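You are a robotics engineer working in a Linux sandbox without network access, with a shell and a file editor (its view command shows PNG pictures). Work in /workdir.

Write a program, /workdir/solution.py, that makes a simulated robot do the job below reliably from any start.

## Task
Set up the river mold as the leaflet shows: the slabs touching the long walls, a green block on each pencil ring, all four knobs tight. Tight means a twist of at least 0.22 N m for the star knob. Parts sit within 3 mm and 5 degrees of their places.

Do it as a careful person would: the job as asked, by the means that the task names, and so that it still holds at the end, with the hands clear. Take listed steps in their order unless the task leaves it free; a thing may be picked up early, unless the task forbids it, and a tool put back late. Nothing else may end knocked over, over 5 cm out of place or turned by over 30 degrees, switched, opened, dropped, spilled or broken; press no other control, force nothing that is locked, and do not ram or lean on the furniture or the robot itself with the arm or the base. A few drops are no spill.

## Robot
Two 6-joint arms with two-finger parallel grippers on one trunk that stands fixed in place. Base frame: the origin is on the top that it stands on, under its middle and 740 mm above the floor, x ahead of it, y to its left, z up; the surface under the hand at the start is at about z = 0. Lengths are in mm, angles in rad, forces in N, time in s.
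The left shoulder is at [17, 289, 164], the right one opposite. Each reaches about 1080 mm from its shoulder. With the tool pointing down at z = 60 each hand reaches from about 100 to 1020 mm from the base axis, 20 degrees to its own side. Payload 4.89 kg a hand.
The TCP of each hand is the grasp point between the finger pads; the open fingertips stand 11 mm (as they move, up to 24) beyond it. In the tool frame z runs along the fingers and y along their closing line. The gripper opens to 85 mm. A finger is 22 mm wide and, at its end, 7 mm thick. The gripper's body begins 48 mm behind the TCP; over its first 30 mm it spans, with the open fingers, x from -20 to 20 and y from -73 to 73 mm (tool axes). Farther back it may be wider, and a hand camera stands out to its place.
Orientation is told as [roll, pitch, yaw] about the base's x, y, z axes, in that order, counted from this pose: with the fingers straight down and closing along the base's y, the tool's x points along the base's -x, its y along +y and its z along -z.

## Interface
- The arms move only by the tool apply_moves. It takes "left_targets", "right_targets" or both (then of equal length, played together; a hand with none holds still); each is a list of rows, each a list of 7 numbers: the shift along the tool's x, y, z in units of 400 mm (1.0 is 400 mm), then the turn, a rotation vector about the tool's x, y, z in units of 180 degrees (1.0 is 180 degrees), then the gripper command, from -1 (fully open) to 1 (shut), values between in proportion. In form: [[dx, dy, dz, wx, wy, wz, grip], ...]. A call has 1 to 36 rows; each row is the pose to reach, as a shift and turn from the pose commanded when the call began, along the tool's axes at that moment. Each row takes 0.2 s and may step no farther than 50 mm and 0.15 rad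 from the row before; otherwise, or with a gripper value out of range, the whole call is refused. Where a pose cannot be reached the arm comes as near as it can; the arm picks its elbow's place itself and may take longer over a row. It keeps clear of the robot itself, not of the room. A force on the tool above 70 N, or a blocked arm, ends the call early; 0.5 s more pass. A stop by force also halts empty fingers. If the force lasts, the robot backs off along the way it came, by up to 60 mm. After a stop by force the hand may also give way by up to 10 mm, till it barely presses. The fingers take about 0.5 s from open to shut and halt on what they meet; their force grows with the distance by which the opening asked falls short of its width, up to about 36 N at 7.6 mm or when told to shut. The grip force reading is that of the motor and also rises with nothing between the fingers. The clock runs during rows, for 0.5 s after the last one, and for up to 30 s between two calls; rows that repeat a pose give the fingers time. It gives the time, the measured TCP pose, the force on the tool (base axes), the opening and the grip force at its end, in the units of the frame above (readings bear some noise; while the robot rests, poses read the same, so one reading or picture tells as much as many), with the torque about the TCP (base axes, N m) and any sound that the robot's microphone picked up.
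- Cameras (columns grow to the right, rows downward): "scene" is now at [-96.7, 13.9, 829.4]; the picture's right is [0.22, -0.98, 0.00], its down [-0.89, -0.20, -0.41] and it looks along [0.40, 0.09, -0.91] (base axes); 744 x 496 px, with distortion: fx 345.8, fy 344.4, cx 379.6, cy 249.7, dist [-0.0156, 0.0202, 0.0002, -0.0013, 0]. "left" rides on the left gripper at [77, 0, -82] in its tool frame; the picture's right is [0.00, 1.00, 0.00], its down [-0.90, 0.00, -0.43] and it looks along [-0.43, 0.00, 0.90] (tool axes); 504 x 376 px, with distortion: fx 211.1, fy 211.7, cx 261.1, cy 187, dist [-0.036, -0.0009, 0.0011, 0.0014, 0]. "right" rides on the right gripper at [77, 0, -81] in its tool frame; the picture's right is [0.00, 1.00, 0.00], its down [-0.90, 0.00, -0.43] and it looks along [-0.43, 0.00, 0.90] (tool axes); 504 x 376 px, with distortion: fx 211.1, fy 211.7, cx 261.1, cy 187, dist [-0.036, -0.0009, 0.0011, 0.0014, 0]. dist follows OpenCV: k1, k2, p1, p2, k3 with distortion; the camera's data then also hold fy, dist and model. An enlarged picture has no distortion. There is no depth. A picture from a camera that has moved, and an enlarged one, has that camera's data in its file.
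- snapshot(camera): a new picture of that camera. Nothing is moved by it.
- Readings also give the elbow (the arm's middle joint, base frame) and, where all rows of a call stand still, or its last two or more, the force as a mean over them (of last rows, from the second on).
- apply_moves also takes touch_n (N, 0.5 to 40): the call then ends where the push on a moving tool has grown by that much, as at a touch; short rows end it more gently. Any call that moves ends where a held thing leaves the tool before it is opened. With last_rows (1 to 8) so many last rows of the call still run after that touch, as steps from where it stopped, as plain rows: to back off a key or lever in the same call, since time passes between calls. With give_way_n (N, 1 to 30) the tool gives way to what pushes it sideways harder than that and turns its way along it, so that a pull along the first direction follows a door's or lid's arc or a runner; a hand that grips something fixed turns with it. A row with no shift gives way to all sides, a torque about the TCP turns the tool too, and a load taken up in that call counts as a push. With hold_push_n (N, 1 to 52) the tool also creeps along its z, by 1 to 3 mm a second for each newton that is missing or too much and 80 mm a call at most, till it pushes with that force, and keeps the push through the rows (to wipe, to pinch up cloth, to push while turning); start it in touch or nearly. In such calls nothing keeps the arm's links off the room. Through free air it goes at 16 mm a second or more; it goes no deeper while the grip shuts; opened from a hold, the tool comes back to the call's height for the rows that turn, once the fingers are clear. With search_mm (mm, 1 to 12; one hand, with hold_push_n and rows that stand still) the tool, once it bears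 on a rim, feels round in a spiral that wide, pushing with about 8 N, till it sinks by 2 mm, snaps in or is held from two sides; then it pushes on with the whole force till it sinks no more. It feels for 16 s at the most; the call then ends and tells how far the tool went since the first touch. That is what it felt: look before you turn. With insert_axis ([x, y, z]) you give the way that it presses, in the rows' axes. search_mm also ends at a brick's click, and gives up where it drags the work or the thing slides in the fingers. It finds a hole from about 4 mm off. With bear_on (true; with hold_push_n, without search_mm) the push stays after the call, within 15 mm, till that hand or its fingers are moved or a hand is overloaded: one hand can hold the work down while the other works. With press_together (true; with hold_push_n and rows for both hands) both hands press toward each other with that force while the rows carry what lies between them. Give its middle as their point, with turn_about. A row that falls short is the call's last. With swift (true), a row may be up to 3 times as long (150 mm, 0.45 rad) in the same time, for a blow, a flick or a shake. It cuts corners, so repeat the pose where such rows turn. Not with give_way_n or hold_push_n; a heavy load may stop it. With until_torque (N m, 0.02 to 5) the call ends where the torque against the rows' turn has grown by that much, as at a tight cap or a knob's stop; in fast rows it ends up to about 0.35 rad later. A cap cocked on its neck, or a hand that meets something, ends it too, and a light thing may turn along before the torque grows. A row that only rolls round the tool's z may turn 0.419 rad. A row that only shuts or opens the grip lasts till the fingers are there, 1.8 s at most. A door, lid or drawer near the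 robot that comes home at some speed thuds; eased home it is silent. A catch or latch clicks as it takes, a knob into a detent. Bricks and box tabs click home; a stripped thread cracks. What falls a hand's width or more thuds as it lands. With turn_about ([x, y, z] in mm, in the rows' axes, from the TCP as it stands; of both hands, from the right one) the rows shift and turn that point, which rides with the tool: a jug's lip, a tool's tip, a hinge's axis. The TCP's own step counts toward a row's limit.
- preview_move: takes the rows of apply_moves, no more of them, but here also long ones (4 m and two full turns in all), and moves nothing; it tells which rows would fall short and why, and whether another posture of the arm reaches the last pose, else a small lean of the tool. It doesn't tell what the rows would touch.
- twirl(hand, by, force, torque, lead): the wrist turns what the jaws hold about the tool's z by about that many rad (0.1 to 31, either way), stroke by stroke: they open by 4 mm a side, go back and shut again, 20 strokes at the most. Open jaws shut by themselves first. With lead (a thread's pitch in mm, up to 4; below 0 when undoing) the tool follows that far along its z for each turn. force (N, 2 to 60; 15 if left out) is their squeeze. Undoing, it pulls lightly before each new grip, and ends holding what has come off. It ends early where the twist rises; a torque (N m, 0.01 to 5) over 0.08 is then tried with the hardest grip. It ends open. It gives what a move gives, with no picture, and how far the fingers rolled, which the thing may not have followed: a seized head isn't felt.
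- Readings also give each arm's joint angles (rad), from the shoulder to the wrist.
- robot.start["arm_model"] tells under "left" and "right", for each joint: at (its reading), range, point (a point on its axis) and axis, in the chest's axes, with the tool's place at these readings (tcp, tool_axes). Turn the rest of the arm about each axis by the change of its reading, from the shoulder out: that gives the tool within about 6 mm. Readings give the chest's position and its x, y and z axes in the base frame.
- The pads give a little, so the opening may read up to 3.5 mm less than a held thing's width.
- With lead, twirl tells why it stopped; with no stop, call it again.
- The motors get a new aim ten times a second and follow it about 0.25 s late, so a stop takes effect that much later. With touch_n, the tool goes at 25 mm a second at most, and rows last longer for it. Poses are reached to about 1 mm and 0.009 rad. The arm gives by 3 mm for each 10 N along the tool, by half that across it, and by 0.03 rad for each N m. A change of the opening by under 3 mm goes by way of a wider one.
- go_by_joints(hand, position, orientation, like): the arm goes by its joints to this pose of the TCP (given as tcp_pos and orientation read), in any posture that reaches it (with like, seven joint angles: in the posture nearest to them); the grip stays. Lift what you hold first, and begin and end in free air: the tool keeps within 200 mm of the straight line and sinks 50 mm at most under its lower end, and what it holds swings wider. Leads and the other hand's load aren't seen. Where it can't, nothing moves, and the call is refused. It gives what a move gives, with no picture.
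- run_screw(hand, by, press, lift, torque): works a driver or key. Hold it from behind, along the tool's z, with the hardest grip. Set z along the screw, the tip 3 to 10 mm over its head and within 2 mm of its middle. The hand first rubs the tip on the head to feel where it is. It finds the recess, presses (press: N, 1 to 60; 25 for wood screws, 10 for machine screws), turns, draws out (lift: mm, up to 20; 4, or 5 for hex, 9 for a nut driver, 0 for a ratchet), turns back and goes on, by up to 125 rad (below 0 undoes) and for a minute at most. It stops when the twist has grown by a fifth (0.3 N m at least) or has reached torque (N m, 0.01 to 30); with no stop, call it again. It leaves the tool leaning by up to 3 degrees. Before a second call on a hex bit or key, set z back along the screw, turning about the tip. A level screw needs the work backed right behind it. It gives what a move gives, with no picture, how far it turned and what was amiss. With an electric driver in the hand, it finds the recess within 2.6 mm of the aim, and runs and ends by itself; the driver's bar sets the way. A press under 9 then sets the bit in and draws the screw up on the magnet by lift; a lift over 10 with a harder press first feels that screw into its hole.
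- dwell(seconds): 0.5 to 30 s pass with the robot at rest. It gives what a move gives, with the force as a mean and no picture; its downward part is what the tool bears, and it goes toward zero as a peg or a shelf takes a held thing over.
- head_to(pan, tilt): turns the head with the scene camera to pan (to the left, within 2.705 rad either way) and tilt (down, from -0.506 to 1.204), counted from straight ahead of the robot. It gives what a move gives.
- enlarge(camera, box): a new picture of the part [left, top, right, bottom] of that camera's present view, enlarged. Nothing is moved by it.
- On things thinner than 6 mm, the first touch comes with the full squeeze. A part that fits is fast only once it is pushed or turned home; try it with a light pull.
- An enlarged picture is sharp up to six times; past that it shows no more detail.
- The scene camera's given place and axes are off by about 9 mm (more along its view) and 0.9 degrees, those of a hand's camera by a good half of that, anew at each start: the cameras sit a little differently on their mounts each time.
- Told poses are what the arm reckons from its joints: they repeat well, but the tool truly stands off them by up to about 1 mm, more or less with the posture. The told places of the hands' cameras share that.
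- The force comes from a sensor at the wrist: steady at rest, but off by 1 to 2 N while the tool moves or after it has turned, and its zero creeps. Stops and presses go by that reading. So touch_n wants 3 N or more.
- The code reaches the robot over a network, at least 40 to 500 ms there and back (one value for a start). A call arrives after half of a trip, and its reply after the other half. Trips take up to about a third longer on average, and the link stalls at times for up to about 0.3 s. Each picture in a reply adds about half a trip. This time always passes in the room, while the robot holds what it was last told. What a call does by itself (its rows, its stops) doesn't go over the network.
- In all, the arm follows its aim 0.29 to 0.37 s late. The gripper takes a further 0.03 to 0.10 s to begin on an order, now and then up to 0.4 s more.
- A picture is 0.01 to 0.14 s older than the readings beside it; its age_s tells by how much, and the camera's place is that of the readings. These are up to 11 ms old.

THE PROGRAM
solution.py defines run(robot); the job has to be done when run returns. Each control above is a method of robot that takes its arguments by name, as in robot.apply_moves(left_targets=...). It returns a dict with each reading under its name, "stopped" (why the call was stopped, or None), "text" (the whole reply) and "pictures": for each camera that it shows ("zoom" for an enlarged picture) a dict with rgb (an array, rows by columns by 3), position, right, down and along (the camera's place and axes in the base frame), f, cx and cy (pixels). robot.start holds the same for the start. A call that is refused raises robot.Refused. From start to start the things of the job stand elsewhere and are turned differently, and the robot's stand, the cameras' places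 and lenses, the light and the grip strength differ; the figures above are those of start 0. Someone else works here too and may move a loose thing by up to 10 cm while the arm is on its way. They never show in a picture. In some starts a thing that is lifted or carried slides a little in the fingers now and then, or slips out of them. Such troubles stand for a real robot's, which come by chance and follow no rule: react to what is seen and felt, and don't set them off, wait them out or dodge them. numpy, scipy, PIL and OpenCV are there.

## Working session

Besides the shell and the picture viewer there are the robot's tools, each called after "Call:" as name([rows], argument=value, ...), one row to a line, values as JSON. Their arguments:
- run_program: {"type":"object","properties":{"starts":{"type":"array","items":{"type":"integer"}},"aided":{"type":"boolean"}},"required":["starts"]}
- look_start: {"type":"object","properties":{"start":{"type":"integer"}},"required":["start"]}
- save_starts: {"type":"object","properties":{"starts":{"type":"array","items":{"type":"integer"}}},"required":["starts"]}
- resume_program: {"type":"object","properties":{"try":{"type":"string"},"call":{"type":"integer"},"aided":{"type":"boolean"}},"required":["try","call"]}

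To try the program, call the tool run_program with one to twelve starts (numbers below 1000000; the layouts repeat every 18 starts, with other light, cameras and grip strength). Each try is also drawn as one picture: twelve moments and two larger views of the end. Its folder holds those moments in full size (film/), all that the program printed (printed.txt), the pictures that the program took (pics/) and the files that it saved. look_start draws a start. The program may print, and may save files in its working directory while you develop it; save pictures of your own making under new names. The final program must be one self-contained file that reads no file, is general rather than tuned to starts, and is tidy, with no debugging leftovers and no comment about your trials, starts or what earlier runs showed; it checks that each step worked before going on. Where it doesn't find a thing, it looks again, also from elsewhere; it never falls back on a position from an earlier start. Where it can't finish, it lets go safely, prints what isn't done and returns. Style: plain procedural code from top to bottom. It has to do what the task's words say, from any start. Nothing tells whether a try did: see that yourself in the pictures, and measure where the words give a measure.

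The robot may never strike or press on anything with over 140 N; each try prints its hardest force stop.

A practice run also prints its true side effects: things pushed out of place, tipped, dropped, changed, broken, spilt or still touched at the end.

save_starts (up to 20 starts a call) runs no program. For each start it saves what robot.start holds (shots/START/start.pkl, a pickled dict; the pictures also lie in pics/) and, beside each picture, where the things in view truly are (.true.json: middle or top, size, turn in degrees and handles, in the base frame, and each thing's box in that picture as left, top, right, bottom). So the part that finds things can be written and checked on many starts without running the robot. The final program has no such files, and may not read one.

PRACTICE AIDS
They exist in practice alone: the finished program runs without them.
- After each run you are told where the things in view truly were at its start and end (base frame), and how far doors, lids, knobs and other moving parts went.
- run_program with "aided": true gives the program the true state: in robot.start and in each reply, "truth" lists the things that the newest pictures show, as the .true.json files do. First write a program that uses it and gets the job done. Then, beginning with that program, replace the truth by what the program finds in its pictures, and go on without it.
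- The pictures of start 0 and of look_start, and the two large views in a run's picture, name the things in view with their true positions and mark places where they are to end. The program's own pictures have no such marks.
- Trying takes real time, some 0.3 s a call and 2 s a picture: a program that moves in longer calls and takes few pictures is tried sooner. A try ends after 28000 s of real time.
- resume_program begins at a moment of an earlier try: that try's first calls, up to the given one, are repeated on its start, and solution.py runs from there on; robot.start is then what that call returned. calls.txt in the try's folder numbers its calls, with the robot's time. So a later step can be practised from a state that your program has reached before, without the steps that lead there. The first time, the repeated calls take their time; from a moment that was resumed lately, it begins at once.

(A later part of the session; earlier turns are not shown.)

```bash
cd /workdir && cat src/a_base.py src/b_motion.py
```

```text
"""Sets up the river mold: long walls, short walls, slabs, blocks, clamp bars and star knobs.

Lengths are in mm and angles in rad. A pose is (x, y, z, roll, pitch, yaw). A hand's frame has
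z up along the wrist, y along the closing line and the camera towards -x. A part's frame has its
origin in the middle of its underside and x along its length.
"""
from itertools import product
from types import SimpleNamespace

import cv2
import numpy as np
from numpy.linalg import inv, norm
from scipy import ndimage
from scipy.interpolate import CubicSpline
from scipy.spatial import KDTree
from scipy.spatial.transform import Rotation

job = SimpleNamespace()  # all that is known about the robot and the bench; filled by begin()


class Trouble(Exception):
    """A step did not work."""


# ---------------------------------------------------------------- geometry

def frame(pose):
    pose = np.asarray(pose, float)
    matrix = np.zeros(pose.shape[:-1] + (4, 4))
    matrix[..., :3, :3] = Rotation.from_euler("xyz", pose[..., 3:]).as_matrix()
    matrix[..., :3, 3] = pose[..., :3]
    matrix[..., 3, 3] = 1
    return matrix


def pose_of(matrix):
    return np.concatenate([matrix[..., :3, 3], Rotation.from_matrix(matrix[..., :3, :3]).as_euler("xyz")], -1)


def shift(x=0.0, y=0.0, z=0.0, roll=0.0, pitch=0.0, yaw=0.0):
    return frame(np.stack(np.broadcast_arrays(x, y, z, roll, pitch, yaw), -1))


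def raised(pose, by):
    return pose + np.array([0, 0, by, 0, 0, 0])


def transform(matrix, points):
    return np.asarray(points, float) @ np.swapaxes(matrix[..., :3, :3], -1, -2) + matrix[..., None, :3, 3]


def apart(first, second):
    return norm(first[:3, 3] - second[:3, 3])


def wrap(angle, period=2 * np.pi):
    return (angle + period / 2) % period - period / 2


def at_height(points, z):
    return np.c_[points, np.full(len(points), float(z))]


def grid(*axes):
    return np.stack(np.meshgrid(*axes, indexing="ij"), -1).reshape(-1, len(axes)).astype(float)


def rectangle(length, width):
    return np.array([(-1, -1), (1, -1), (1, 1), (-1, 1)]) * (length / 2, width / 2)


def circle(radius, centre=(0, 0), corners=56):
    angles = np.arange(corners) * 2 * np.pi / corners
    return np.c_[radius * np.cos(angles), radius * np.sin(angles)] + centre


def along_outline(outline, count):
    """Evenly spaced points of an anticlockwise outline, and its outward normals there."""
    sides = np.roll(outline, -1, 0) - outline
    lengths = norm(sides, axis=1)
    ends = np.cumsum(lengths)
    way = (np.arange(count) + 0.5) * ends[-1] / count
    k = np.searchsorted(ends, way)
    ahead = sides[k] / lengths[k, None]
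    return outline[k] + ahead * (way - ends[k] + lengths[k])[:, None], ahead[:, ::-1] * (1, -1)


# ---------------------------------------------------------------- the kit

PLATE_TOP, WALL_TOP, BAR_TOP, STUD_TOP = 18.0, 62.0, 76.0, 93.5
THREAD_START = 83.0  # the height of a knob that is only set on its stud
PITCH = 1.25
TWIST = 0.35  # N m; well over the 0.22 that counts as tight
SLAB_PUSH = 19.0  # a slab is set down this far from its wall, which leaves room for a finger
STUDS = grid([-70, 70], [-85, 85])
GROOVE_X = 136.0
RINGS = [(-70, 9.5), (70, 9.5)]
LIVE_EDGE = CubicSpline(np.linspace(-128, 128, 21), [
    -13.0, -14.0, -17.2, -21.7, -26.7, -30.4, -31.7, -30.5, -27.3, -23.0, -19.0,
    -16.3, -15.3, -15.3, -15.9, -16.7, -17.7, -19.1, -21.3, -24.3, -27.2])
LOBE = 2 * np.pi / 7
MIXES = {"light": (1, 0, 0), "white": (1, 0, -0.6), "wood": (1, 0, -1), "green": (-0.3, 1, -0.7),
         "black": (0, 0, -1)}  # the mix of red, green and blue in which each material stands out


def marking(outline, z, count, mix, look, up=1):
    """An edge on a flat face. Outwards the colour mix 'falls', 'rises' or 'changes', or it is a 'line'."""
    points, normals = along_outline(outline, count)
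    outward = at_height(normals, 0)
    return SimpleNamespace(points=at_height(points, z), along=np.cross((0, 0, 1), outward), outward=outward,
                           faces=np.tile([[(0, 0, up), (0, 0, 0)]], (count, 1, 1)), mix=MIXES[mix], look=look)


def prism(outline, low, high, count, mix, chamfer=1.0):
    """A prism's edges with the two faces that meet in each. An edge is part of the silhouette
    where just one of the two faces the camera."""
    points, normals = along_outline(outline, count)
    side = at_height(normals, 0)
    along, rows = np.cross((0, 0, 1), side), []
    for z, up in ((low, -1), (high, 1)):
        cap = at_height(0 * points, up)
        rows.append((at_height(points, z - up * chamfer), along, side, side + cap))
        rows.append((at_height(points - chamfer * normals, z), along, side + cap, cap))
    side = np.cross(at_height(np.roll(outline, -1, 0) - outline, 0), (0, 0, 1))
    side /= norm(side, axis=1)[:, None]
    for z in np.arange(low + 3, high - 2, 4):
        rows.append((at_height(outline, z), at_height(0 * outline, 1), side, np.roll(side, 1, 0)))
    points, along, first, second = map(np.vstack, zip(*rows))
    return SimpleNamespace(points=points, along=along, outward=first + second, faces=np.stack([first, second], 1),
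                           mix=MIXES[mix], look="falls")


def make_kit():
    """The shapes. period is the turn after which one looks the same. It is best gripped across its
    width at x = waist, with the fingertips bite below its top, and it sinks into its place by depth.
    lies are its frames on the bench: upright, on either side and, where that differs, upside down."""
    def kind(name, outline, height, colour, period, markings=(), low=0, chamfer=1.0, waist=0, bite=0, depth=0):
        length = np.ptp(outline[:, 0])
        rim = np.vstack([outline, along_outline(outline, int(length / 4))[0]])
        body = np.vstack([at_height(rim, 0), at_height(rim, height)])
        tip = np.array([0, 1, -1, 2][:4 if name in ("slab", "knob") else 3]) * np.pi / 2
        lies = (shift(pitch=tip) if length < 100 else shift(roll=tip)) @ shift(z=-height / 2)
        return name, SimpleNamespace(
            name=name, outline=outline, length=length, height=height, colour=colour, period=period,
            edges=[prism(outline, low, height, 200 if length > 100 else 70, colour, chamfer), *markings],
            body=body, middle=shift(z=height / 2), lies=shift(z=-transform(lies, body)[..., 2].min(1)) @ lies,
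            round=length < 100, waist=waist, bite=bite, depth=depth)

    def holes(x, height, look):
        return [marking(circle(4.5, (side * x, 0)), z, 24, "light", look, up)
                for side in (-1, 1) for z, up in ((1, -1), (height - 1, 1))]

    groove = np.array([(-6.5, -10), (-6.5, -5), (6.5, -5), (6.5, -10)])
    wall = np.vstack([(-150, -10), groove - (GROOVE_X, 0), groove + (GROOVE_X, 0), rectangle(300, 20)[1:]])
    xs = np.linspace(-129, 129, 44)
    slab = np.vstack([np.c_[xs, LIVE_EDGE(xs)], (129, 31.5), (-129, 31.5)])
    star = circle(17.1 + 1.9 * np.cos(np.arange(42) * np.pi / 3), corners=42) @ [(0, 1), (-1, 0)]
    rings = [marking(circle(16.8, ring), 20, 40, "light", "line") for ring in RINGS]
    brass = [marking(circle(6.2), 19, 40, "wood", "falls")]
    return dict([
        kind("plate", rectangle(327.5, 218), PLATE_TOP, "light", np.pi, low=PLATE_TOP, chamfer=0),
        kind("long wall", wall, 44, "white", np.pi, holes(70, 44, "rises"), bite=20, depth=76),
        kind("short wall", rectangle(159, 12), 44, "white", np.pi, bite=20, depth=44),
        kind("slab", slab, 20, "wood", 2 * np.pi, rings, chamfer=0, waist=28, bite=14, depth=44),
        kind("bar", rectangle(208, 26), 14, "wood", np.pi, holes(85, 14, "changes"), bite=11, depth=32),
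        kind("block", circle(15), 24, "green", 0, bite=18, depth=24),
        kind("knob", star, 19, "black", LOBE, brass, low=8, bite=15, depth=11)])


KIT = make_kit()
COUNTS = {"long wall": 2, "short wall": 2, "slab": 2, "block": 4, "bar": 2, "knob": 4}  # leaflet's order
BENCH = (788, 1192)
SHEET = rectangle(297, 420) + (148.5, 0)  # the leaflet, from the middle of its foot
SHEET_PITCH = -1.10


# ---------------------------------------------------------------- the robot's shape and free space

HANDS = ("left", "right")
OTHER = {"left": "right", "right": "left"}
PARK = {"left": np.array([400.0, 480, 300, 0, 0, 0]), "right": np.array([480.0, -320, 300, 0, 0, 0])}
MAST = [((0, 0, 0), (0, 0, 40), 55), ((-90, 0, 88), (52, 0, 88), 34), ((0, 0, 100), (-150, 0, 830), 30),
        ((-110, -40, 850), (-110, 40, 850), 60)]  # capsules: two ends and a radius
SAG = 10.0  # room left under a load, in case it slides in the fingers


def finger_reach(gap):
    """How far the fingertips stand beyond the TCP at this opening."""
    return np.sqrt(57.15 ** 2 - (gap / 2 - 5.5) ** 2) - 33.2


def gripper_boxes(gap):
    """The fingers, the gripper's body and, last, the camera: opposite corners in the hand's frame."""
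    tip, half = -finger_reach(gap), gap / 2
    finger = np.array([((-11, half, tip), (11, half + 7, tip + 6)),
                       ((-11, half, tip + 6), (11, half + 13, tip + 41)),
                       ((-14, half, tip + 42), (14, half + 31, tip + 56)),
                       ((-19, 0.8 * half, tip + 44), (19, half + 14, 52)),
                       ((-10, half + 20, 42), (10, 50 + 0.55 * half, 60)),
                       ((-10, 40, 60), (10, 63 + 0.25 * half, 96))])
    body = [((-16, -30, 50), (16, 30, 78)), ((-36, -38, 85), (56, 38, 125)), ((-104, -15, 78), (-62, 15, 120))]
    return np.vstack([finger, finger * (1, -1, 1), body])


def gripper_points(gap):
    """Points all over the gripper, the closer together the nearer to the fingertips."""
    return np.vstack([grid(*[np.linspace(a, b, int(np.ceil(abs(b - a) / max(7, 8 + low[2] / 12))) + 1)
                             for a, b in zip(low, high)]) for low, high in gripper_boxes(gap)])


def arm_links(hand, poses):
    """The arm's links as capsules from its foot outwards, and whether its joints allow each pose."""
    side, base, hands = (1 if hand == "left" else -1), job.base[hand], frame(poses)
    up = hands[:, :3, 2]
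    wrist = hands[:, :3, 3] + 242 * up
    away = norm((wrist - base)[:, :2], axis=1)
    heading = np.arctan2(*(wrist - base).T[1::-1]) + side * np.arcsin(134 / np.maximum(away, 134))
    ahead = np.c_[np.cos(heading), np.sin(heading), 0 * heading]
    inward = side * np.cross(ahead, (0, 0, 1))
    link = side * np.cross(up, inward)
    bent = norm(link, axis=1)
    link /= np.maximum(bent, 1e-6)[:, None]
    knuckle = wrist - 100 * link
    out, high = ((knuckle - base) * ahead).sum(1), knuckle[:, 2] - base[2]
    span = np.hypot(out, high)
    lean = np.arctan2(out, high) - np.arccos(np.clip((425 ** 2 + span ** 2 - 392 ** 2) / (850 * span), -1, 1))
    elbow = base + 425 * (np.sin(lean)[:, None] * ahead + np.outer(np.cos(lean), (0, 0, 1)))
    twist = np.arccos(np.clip((link * hands[:, :3, 0]).sum(1), -1, 1))
    allowed = ((away > 170) & (wrist[:, 0] > base[0] + 20) & (span > 135) & (span < 800)
               & (twist < 2.95) & (bent > 0.4) & (abs(lean) < 1.5))
    base = base + 0 * wrist
    return [(base * (1, 1, 0), base, 70), (base, base + 150 * inward, 64),
            (base + 138 * inward, elbow + 138 * inward, 54), (elbow + 170 * inward, elbow, 64),
            (elbow + 7 * inward, knuckle - 127 * inward, 42), (knuckle - 140 * inward, knuckle, 44),
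            (knuckle - 15 * link, wrist, 44), (wrist + 15 * up, wrist - 110 * up, 42)], allowed


def spheres(capsules, count):
    centres = np.concatenate([np.linspace(np.atleast_2d(a), np.atleast_2d(b), count, axis=1)
                              for a, b, _ in capsules], axis=1)
    return centres, np.repeat([radius for _, _, radius in capsules], count)


def gap_to_capsules(points, radii, capsules):
    gaps = []
    for a, b, radius in capsules:
        offset, axis = points - np.atleast_2d(a)[:, None], np.atleast_2d(np.subtract(b, a))[:, None]
        part = np.clip((offset * axis).sum(2) / (axis * axis).sum(2), 0, 1)
        gaps.append((norm(offset - part[..., None] * axis, axis=2) - radii).min(1) - radius)
    return np.min(gaps, axis=0)


def gap_to_room(points, radii):
    """A wall stands close behind the bench, and a door with its spring gear close to its right."""
    (near, right), (far, _) = job.bench
    x, y = points[..., 0], points[..., 1]
    gear = np.hypot(np.maximum(abs(x - near - 195) - 95, 0), np.maximum(y - right + 15, 0))
    return (np.min([far - x, y - right + 150, gear], axis=0) - radii).min(1)


def gap_to_edge(points):
    """How far inside the bench's edges all the points are."""
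    return np.minimum(points[..., :2] - job.bench[0], job.bench[1] - points[..., :2]).min((-1, -2))


def gap_to_leaflet(points, radii):
    x, y, z = np.moveaxis(transform(inv(job.leaflet), points), -1, 0)
    front = x * np.sin(SHEET_PITCH) + z * np.cos(SHEET_PITCH)
    return (np.max([front, -x, abs(y) - 210, z - 268], axis=0) - radii).min(1)


def obstacles(without=None):
    """For each height of things on the bench, a map of the distance to them (1 mm cells)."""
    solids = [transform(job.plate, at_height(circle(4, stud), STUD_TOP)) for stud in STUDS]
    for part in [Part(KIT["plate"], job.plate)] + [part for part in job.loose + job.placed if part is not without]:
        if upright(part):
            solids.append(transform(part.frame, at_height(part.kind.outline, part.kind.height)))
        else:
            points = transform(part.frame, part.kind.body)
            solids.append(at_height(cv2.convexHull(np.float32(points[:, :2]))[:, 0], points[:, 2].max()))
    maps, size = {}, np.int32(job.bench[1] - job.bench[0])[::-1]
    for top in solids:
        free = maps.setdefault(round(top[:, 2].mean()), np.ones(size, np.uint8))
        cv2.fillPoly(free, [np.int32((top[:, :2] - job.bench[0]) * 16)], 0, shift=4)
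    return {top: cv2.distanceTransform(free, cv2.DIST_L2, 5) for top, free in maps.items()}


def gap_to_things(points, maps):
    column, row = np.moveaxis(np.int32(np.clip(points[..., :2] + 0.5, job.bench[0], job.bench[1] - 1.5)
                                       - job.bench[0]), -1, 0)
    return np.min([np.hypot(distance[row, column], np.maximum(points[..., 2] - top, 0)).min(1)
                   for top, distance in maps.items()], axis=0)


def gaps_round(hand, poses, gap, maps, grip, other):
    """The free room round arm, gripper and load at each pose: to the robot itself, with its other
    hand at the pose other, to the room, and to the things on the bench."""
    links, allowed = arm_links(hand, poses)
    rest = MAST + [(a, b, radius + 15) for a, b, radius in arm_links(OTHER[hand], other[None])[0]]
    rest.append((*transform(frame(other), [(0, 0, 40), (-20, 0, 80)]), 100))
    centres, radii = spheres(links[1:], 7)
    wrist = centres[:, 28:]
    gaps = np.min([(gap_to_capsules(centres, radii, rest) - 8, gap_to_capsules(wrist, 44, links[:3]) - 26),
                   (gap_to_room(centres, radii), gap_to_leaflet(centres, radii) - 10),
                   (gap_to_things(wrist, maps) - 55, wrist[..., 2].min(1) - 75)], axis=1)
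    gaps[0, ~allowed] = -100
    for bump in job.bumps[hand]:
        gaps[1] = np.minimum(gaps[1], unlike(poses, bump) - 60)
    k = np.flatnonzero(gaps.min(0) > -30)
    body = gripper_points(gap)
    if grip:
        load = transform(inv(grip.frame), grip.part.kind.body)
        body = np.vstack([body, load, load - (0, 0, SAG)])
    if len(k):
        points = transform(frame(poses[k]), body)
        own = [(a[k], b[k], radius + 17) for a, b, radius in links[:5]]
        gaps[:, k] = np.minimum(gaps[:, k], [
            gap_to_capsules(points[:, ::3], 5, rest + own),
            np.minimum(gap_to_room(points, 0), gap_to_leaflet(points, 4)),
            gap_to_things(points, maps) * (points[..., 2].min(1) > 1.5)])
    return gaps


def clearance(hand, poses, gap, maps):
    """The free room at each pose with the other hand parked; 0 or less where it can't be taken."""
    return gaps_round(hand, np.atleast_2d(poses), gap, maps, None, PARK[OTHER[hand]]).min(0)


# ---------------------------------------------------------------- moving

TOOL = shift(pitch=np.pi)  # the tool's axes in the hand's frame


def measured(hand):
    return np.r_[job.reply[hand + "_tcp_pos"] - job.bias[hand], job.reply[hand + "_orientation"]]


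def opening(hand):
    return job.reply[hand + "_grip_width"]


def holds(hand):
    return opening(hand) > job.grip[hand].width - 5


def difference(start, goal):
    step = np.subtract(goal, start)
    return np.concatenate([step[..., :3], wrap(step[..., 3:])], -1)


def unlike(poses, pose):
    return norm(difference(poses, pose) * (1, 1, 1, 200, 200, 80), axis=1)


def line(corners, step=42.0):
    """Rows from the first pose through the others, each turning the shorter way."""
    path = []
    for start, way in zip(corners, difference(corners[:-1], corners[1:])):
        count = int(np.ceil(max(norm(way[:3]), 300 * abs(way[3:]).sum(), 1) / step))
        path += list(np.linspace(start, start + way, count + 1)[1:])
    return path


def rows_for(hand, path):
    steps = inv(frame(job.aim[hand]) @ TOOL) @ frame(path) @ TOOL
    grip = np.clip(1 - (job.gap[hand] - 0.5) / 42.4, -1, 1)
    turns = Rotation.from_matrix(steps[:, :3, :3]).as_rotvec() / np.pi
    return np.c_[steps[:, :3, 3] / 400, turns, np.full(len(path), grip)].tolist()


def arrived(hand):
    miss = difference(job.aim[hand], measured(hand))
    return norm(miss[:3]) < 5 and norm(miss[3:]) < 0.06


def play(hand, path, **options):
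    """Takes the hand through these poses. Tells whether it got to the last without a stop."""
    while path:
        turned = np.cumsum(abs(difference([job.aim[hand]] + path[:-1], path))[:, 3:].sum(1))
        count = min(36, int((turned < 3.0).sum()))
        now, path = path[:count], path[count:]
        job.reply = job.robot.apply_moves(**{hand + "_targets": rows_for(hand, now)}, **options)
        job.aim[hand], job.stopped = now[-1].copy(), job.reply["stopped"]
        if not job.stopped and not arrived(hand):
            job.reply = job.robot.dwell(seconds=1)
        if job.stopped or not arrived(hand):
            job.aim[hand] = measured(hand)
            return False
    return True


def straight(hand, *goals, step=42.0, rest=0, **options):
    path = line([job.aim[hand], *goals], step)
    return play(hand, path + path[-1:] * rest, **options)


def set_gap(hand, gap):
    job.gap[hand] = gap
    play(hand, [job.aim[hand]] * 3)


def find_route(start, goal, free):
    """The corners of a way that is free: a direct or level one, else one grown at random from both ends."""
    way = difference(start, goal)
    if free([start, goal]):
        return [start, goal]
    for turn in (way[5], way[5] - np.copysign(2 * np.pi, way[5])):
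        for height in max(start[2], goal[2]) + np.array([0, 30, 70, 130]):
            middle = [start + np.r_[way[:5], turn] / 2] if turn != way[5] else []
            corners = [start] + [raised(pose, height - pose[2]) for pose in [start] + middle + [goal]] + [goal]
            if free(corners):
                return corners
    chance, trees = job.chance, ([[start]], [[goal]])

    def nearest(tree, pose):
        return tree[np.argmin(unlike([path[-1] for path in tree], pose))]

    for k in range(1200):
        wish = chance.uniform((150, -300, 80, 0, -0.6, -np.pi), (550, 450, 320, 0, 0.6, np.pi))
        path = nearest(trees[k % 2], wish)
        via = path[-1] + difference(path[-1], wish) * chance.uniform(0, 0.6, 6) * chance.uniform(0.2, 1)
        if free([path[-1], via]):
            trees[k % 2].append(path + [via])
            other = nearest(trees[1 - k % 2], via)
            if free([via, other[-1]]):
                rest, corners = (path + [via] + other[::-1])[::1 - 2 * (k % 2)][1:], [start]
                while rest:
                    last = next((i for i in range(len(rest) - 1, 0, -1) if free([corners[-1], rest[i]])), 0)
                    corners, rest = corners + [rest[last]], rest[last + 1:]
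                return corners
    return None


def travel(hand, goal, gap=None):
    """Moves through free air to the goal, clear of all that is known, and comes to rest there."""
    grip, maps, other = job.grip[hand], obstacles(), job.aim[OTHER[hand]]
    wide = grip.width if grip else max(job.gap[hand], gap or 0)
    ends = np.array([job.aim[hand], goal])
    at_ends = gaps_round(hand, ends, wide, maps, grip, other)

    def roomy(poses):
        """Near its ends the way need be no wider than they are."""
        needed = (at_ends[:, :, None] - 2 + 0.1 * norm((poses - ends[:, None])[..., :2], axis=2)).min(1)
        return (gaps_round(hand, poses, wide, maps, grip, other) > np.clip(needed, [[-25], [-25], [0.5]], 8)).all()

    def free(corners):
        fine = np.array(line(corners, 14))
        return arm_links(hand, fine)[1].all() and roomy(fine[::-5]) and roomy(fine)

    corners = at_ends[:, 1].min() > -2 and find_route(job.aim[hand], goal, free)
    if not corners:
        raise Trouble(f"no way for the {hand} hand to {np.round(goal[:3])}")
    job.gap[hand] = job.gap[hand] if gap is None else gap
    path = sum((line([a, b]) + [b] for a, b in zip(corners, corners[1:]) if norm(b - a) > 1e-6), []) + [goal] * 2
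    if play(hand, path):
        return
    reason = job.stopped or "out of reach"
    if not grip or holds(hand):
        job.bumps[hand].append(job.aim[hand])
        straight(hand, ([corners[0]] * 3 + path)[np.argmin(unlike(path, job.aim[hand]))], step=15)
    raise Trouble(f"the {hand} hand stopped on its way: {reason}")


def park(hand):
    if norm((job.aim[hand] - PARK[hand])[:3]) > 5:
        travel(hand, PARK[hand])
```

```bash
cd /workdir && cat src/g_place.py src/h_run.py; cat tmp/f10.py
```

```text
# ---------------------------------------------------------------- putting parts in their places

def line_up(hand, pose):
    """Takes the hand to a pose just below it, as exactly as the arm can."""
    for _ in range(3):
        straight(hand, pose, step=5, rest=2, touch_n=8)
        shot = look(hand)
        if norm(difference(pose, job.aim[hand])[[0, 1, 5]] * (1, 1, 80)) < 0.6:
            break
    return shot


def plate_error(shot):
    """How far from where this arm reckons it the picture shows the plate."""
    plate = job.plate_for[shot.camera]
    seen, share = fit_thing([without(shot, shadow_of(shot, job.placed + carried()))], KIT["plate"], plate,
                            (2, 2, 0.5, 0.001, 0.001, 0.002), (4, 2, 1.5))
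    return (seen - plate)[:2, 3] * (share > 0.5)


def feel_in(hand, force):
    """Presses the load onto the rim that it bears on and feels round for the way in."""
    down = -(frame(job.aim[hand]) @ TOOL)[2, :3]
    play(hand, [job.aim[hand]] * 8, hold_push_n=force, search_mm=5, insert_axis=down.tolist())
    job.aim[hand] = measured(hand)


def insert(grip, place):
    """Lowers the load into its place. Tells how far above it the hand came to bear."""
    hand, kind = grip.hand, grip.part.kind
    pose, force = placing_pose(grip, place, obstacles()), 6 if kind.round else 14
    if pose is None:
        raise Trouble(f"no room to put the {kind.name} in")
    travel(hand, raised(pose, kind.depth + 28))
    shot = look(hand)
    if kind.name == "short wall":
        pose[:2] += plate_error(shot)
    pose[:2] += (0, 1.4, -1.4)[job.misses % 3] * place[:2, 0]
    check_hold(grip, line_up(hand, raised(pose, kind.depth + 14)), 1 + job.setbacks // 3)
    height = lower(hand, pose, force)
    if height > max(3, kind.depth - 14):
        feel_in(hand, force)
        if job.aim[hand][2] - pose[2] < height - 1.5:
            height = lower(hand, np.r_[job.aim[hand][:2], pose[2:]], force)
    if not -7 < height < (3 if kind.round else 10):
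        job.misses += 1
        raise Trouble(f"the {kind.name} doesn't go in")
    return height


def feel_top(hand, part):
    """Presses on a part's middle with the shut fingers. Tells how much higher than expected its top is."""
    top = transform(part.frame, [(0, 0, part.kind.height + finger_reach(0))])[0]
    pose = np.r_[top, 0, 0, job.aim[hand][5]]
    travel(hand, raised(pose, 18), 0)
    height = lower(hand, pose, 10)
    straight(hand, raised(pose, 50), rest=2)
    return height


def take_back(grip, reason):
    """Grips a part again that doesn't sit right, so that it is taken out and put in anew."""
    pose = pose_of(grip.part.frame @ grip.frame)
    travel(grip.hand, raised(pose, 35), grip.width + 8)
    lower(grip.hand, pose, 8, 0)
    set_gap(grip.hand, 0)
    job.placed.remove(grip.part)
    job.grip[grip.hand] = grip
    raise Trouble(reason)


def push_slab(hand, slab, place):
    """Pushes a slab to its wall with the shut fingers in the river. Tells whether it touches the wall."""
    x, y, turn = grid([0, 6], np.arange(-40, -27), np.arange(-1, 3) * np.pi / 2 + 0.22).T
    poses = pose_of(slab.frame @ shift(x, y, 12 + finger_reach(0), yaw=turn))
    room = clearance(hand, poses, 0, obstacles())
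    best = np.argmax(np.minimum(room, 4) - 0.3 * abs(wrap(poses[:, 5] - job.aim[hand][5])))
    if room[best] < 1:
        return False
    start, ahead = poses[best], np.r_[place[:3, 1], 0, 0, 0]
    travel(hand, raised(start, 25), 0)
    look(hand)
    straight(hand, raised(start, 14), start, step=5, touch_n=8)
    met = job.aim[hand][2] < start[2] + 4 and not straight(hand, start + 42 * ahead, step=3, touch_n=14)
    straight(hand, job.aim[hand] - 5 * met * ahead, raised(job.aim[hand] - 5 * met * ahead, 40), step=10)
    travel(hand, pose_of(frame(raised(job.aim[hand], 80)) @ shift(x=-20)), 85)
    shot = look(hand)
    walls = [transform(wall.frame, at_height(wall.kind.outline, 44)) for wall in job.placed[:4]]
    shot = without(shot, np.any([silhouette(shot, top, 1) for top in walls], axis=0))
    slab.frame, share = max([fit_thing([shot], slab.kind, place @ shift(y=-short)) for short in (0, 6, 12, 18)],
                            key=lambda fit: fit[1])
    _, y, _, _, _, yaw = pose_of(inv(place) @ slab.frame)
    return met and share > 0.4 and y > -1.2 and abs(yaw) < 0.015


def tighten(grip, place):
    """Screws a knob down from the top of its stud. If it doesn't get tight there, it is taken off again."""
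    hand, knob = grip.hand, grip.part
    pose = np.r_[place[:2, 3], THREAD_START + 4 + finger_reach(grip.width), 0, 0, job.aim[hand][5]]
    travel(hand, raised(pose, 35), grip.width + 10)
    line_up(hand, raised(pose, 22))
    lower(hand, pose, 8, 0)
    for _ in range(7):
        job.reply = job.robot.twirl(hand=hand, by=31, force=15, torque=TWIST, lead=PITCH)
        job.aim[hand], job.gap[hand] = measured(hand), opening(hand)
        tight = "torque asked" in job.reply["text"]
        if tight:
            break
        if job.aim[hand][2] < pose[2] - 5:
            straight(hand, raised(job.aim[hand], 3), rest=2)
    straight(hand, raised(job.aim[hand], 50), rest=2)
    knob.frame = shift(z=BAR_TOP - knob.frame[2, 3]) @ knob.frame
    if feel_top(hand, knob) < 3 and tight:
        return
    travel(hand, raised(pose, 35), grip.width + 10)
    lower(hand, raised(pose, -4), 8, 0)
    for _ in range(4):
        job.reply = job.robot.twirl(hand=hand, by=-31, force=30, lead=-PITCH)
        job.aim[hand], job.gap[hand] = measured(hand), opening(hand)
        if opening(hand) < grip.width + 3:
            job.placed.remove(knob)
            grip.frame, job.grip[hand], job.gap[hand] = shift(z=4 + finger_reach(grip.width)), grip, 0
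            break
    raise Trouble("a knob doesn't get tight")


def install(grip, target):
    """Puts the load in its place on the plate and checks that it sits as it should."""
    hand, part, name = grip.hand, grip.part, grip.part.kind.name
    place = job.plate_for[hand] @ target
    height = insert(grip, place)
    turn = pose_of(inv(place) @ frame(job.aim[hand]) @ inv(grip.frame))[5]
    let_go(grip, place @ shift(yaw=turn), job.placed)
    straight(hand, raised(job.aim[hand], 10), raised(job.aim[hand], 70), step=15, rest=2)
    if height > 2 and not part.kind.round and feel_top(hand, part) > 2.5:
        take_back(grip, f"the {name} isn't right down")
    if name == "slab":
        if not any(push_slab(hand, part, place @ shift(y=SLAB_PUSH)) for _ in range(3)):
            raise Trouble("the slab doesn't touch its wall")
        job.rings += [inv(job.plate_for[hand]) @ part.frame @ shift(*ring, part.kind.height) for ring in RINGS]
    if name == "block":
        part.frame, share = fit_thing([look(hand)], part.kind, part.frame, reaches=(8, 5, 3, 1.5))
        if share < 0.4 or apart(part.frame, place) > 2.2:
            take_back(grip, "the block isn't on its ring")
    if name == "knob":
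        tighten(grip, place)


# ---------------------------------------------------------------- the job

def steps():
    """What goes where on the plate, in the leaflet's order."""
    for yaw in (np.pi, 0):
        yield "long wall", shift(yaw=yaw) @ shift(0, 85, PLATE_TOP)
    for x in (GROOVE_X, -GROOVE_X):
        yield "short wall", shift(x, 0, PLATE_TOP, yaw=np.pi / 2)
    for yaw in (np.pi, 0):
        yield "slab", shift(yaw=yaw) @ shift(0, 43.5 - SLAB_PUSH, PLATE_TOP)
    for ring in job.rings[::-1]:
        yield "block", ring
    for x in (70, -70):
        yield "bar", shift(x, 0, WALL_TOP, yaw=np.pi / 2)
    for x, y in STUDS[::-1]:
        yield "knob", shift(x, y, THREAD_START)


def get_clear(hand):
    """Lifts the hand straight out of the mold, or takes it off the bench by the roomiest way."""
    pose = job.aim[hand]
    if (abs(transform(inv(job.plate), [pose[:3]])[0, :2]) < (165, 110)).all():
        goal = raised(pose, 170 - pose[2])
    else:
        goals = np.array([way(pose, z - pose[2]) for z in (100, 70) for way in (backed_off, raised)])
        goal = goals[np.argmax(np.minimum(clearance(hand, goals, opening(hand), obstacles()), 3))]
    if goal[2] > pose[2] + 12 and not straight(hand, raised(pose, 12), goal, step=5, rest=2, touch_n=30):
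        straight(hand, goal, step=5, rest=2, touch_n=30)
    if job.grip[hand] and not holds(hand):
        job.grip[hand] = None


def free_hands():
    """After a setback: takes the hands clear and puts down what they hold."""
    for hand in HANDS:
        get_clear(hand)
    for hand in HANDS:
        if job.grip[hand]:
            put_down(job.grip[hand])


def set_up(kind, target):
    """Gets one part to its place, beginning anew after each setback."""
    job.setbacks, job.misses, count = 0, 0, len(job.placed)
    for _ in range(16):
        try:
            if job.setbacks:
                free_hands()
            grip = fetch(kind, target)
            if grip.final:
                return install(grip, target)
            if grip.frame[2, 2] < 0.3 and not grip.part.kind.round:
                hand_over(grip)
            put_down(grip)
        except (Trouble, job.robot.Refused) as trouble:
            print(f"Setback: {trouble}")
            job.setbacks, job.upset = job.setbacks + 1, True
            if len(job.placed) > count:
                break
    raise Trouble(f"a {kind.name} can't be put in its place")


def stand_clear():
    """Lets go of what the hands hold, on the bench or on what is right below, and parks them."""
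    for action in [free_hands] + [lambda hand=hand: leave(hand) for hand in HANDS]:
        try:
            action()
        except (Trouble, job.robot.Refused) as trouble:
            print(f"Setback: {trouble}")


def leave(hand):
    if job.grip[hand]:
        straight(hand, raised(job.aim[hand], 20 - job.aim[hand][2]), step=5, touch_n=8)
        let_go(job.grip[hand], frame(job.aim[hand]) @ inv(job.grip[hand].frame), job.loose)
        get_clear(hand)
    park(hand)


def run(robot):
    begin(robot)
    to_do = [name for name, count in COUNTS.items() for _ in range(count)]
    try:
        get_bearings()
        search([KIT[name] for name in COUNTS])
        for name, target in steps():
            set_up(KIT[name], target)
            to_do.remove(name)
    except (Trouble, robot.Refused) as trouble:
        print(f"Stopped: {trouble}")
    stand_clear()
    print("Not in place: " + ", ".join(to_do) if to_do else "The mold is set up.")


from lab import *
E=[]
for r in sorted(glob.glob('runs/'+sys.argv[1]+'_*')):
    L=load(r[5:])
    for k,e in enumerate(L):
        if e['by'][-1]!='install': continue
        s=restore(e); part=job.placed[-1]
        if part.kind.name!='block': continue
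        place=part.frame
        part.frame, share = fit_thing([s], part.kind, part.frame, reaches=(8, 5, 3, 1.5))
        slab=min(job.placed[4:6],key=lambda p:apart(p.frame,place))
        walls = [transform(wall.frame, at_height(wall.kind.outline, 44)) for wall in job.placed[:4]]
        s2=without(s,shadow_of(s,job.placed[6:],1)|np.any([silhouette(s, top, 1) for top in walls], axis=0))
        F,sh=fit_thing([s2],slab.kind,slab.frame,(2,2,0.2,.001,.001,.005),(4,2,1.5))
        d=part.frame[:2,3]-transform(F,at_height(np.array(RINGS),20))[:,:2]; d=d[norm(d,axis=1).argmin()]
        T=truths(e); R=np.vstack([transform(t.frame,at_height(np.array(RINGS),20)) for t in T if t.kind.name=='slab'])
        t=min([t for t in T if t.kind.name=='block'],key=lambda t:apart(t.frame,place)); q=t.frame[:2,3]-R[:,:2]; q=q[norm(q,axis=1).argmin()]
        a=(part.frame-place)[:2,3]; E.append(np.r_[a-q,d-q,d])
        if max(norm(q),norm(d),norm(a))>1.6: print(r[5:],k,'true',q,'abs',a,'rel',d,round(share,2),round(sh,2),pp(job.aim[s.camera])[4:])
print(np.mean(E,0),np.std(E,0))
```

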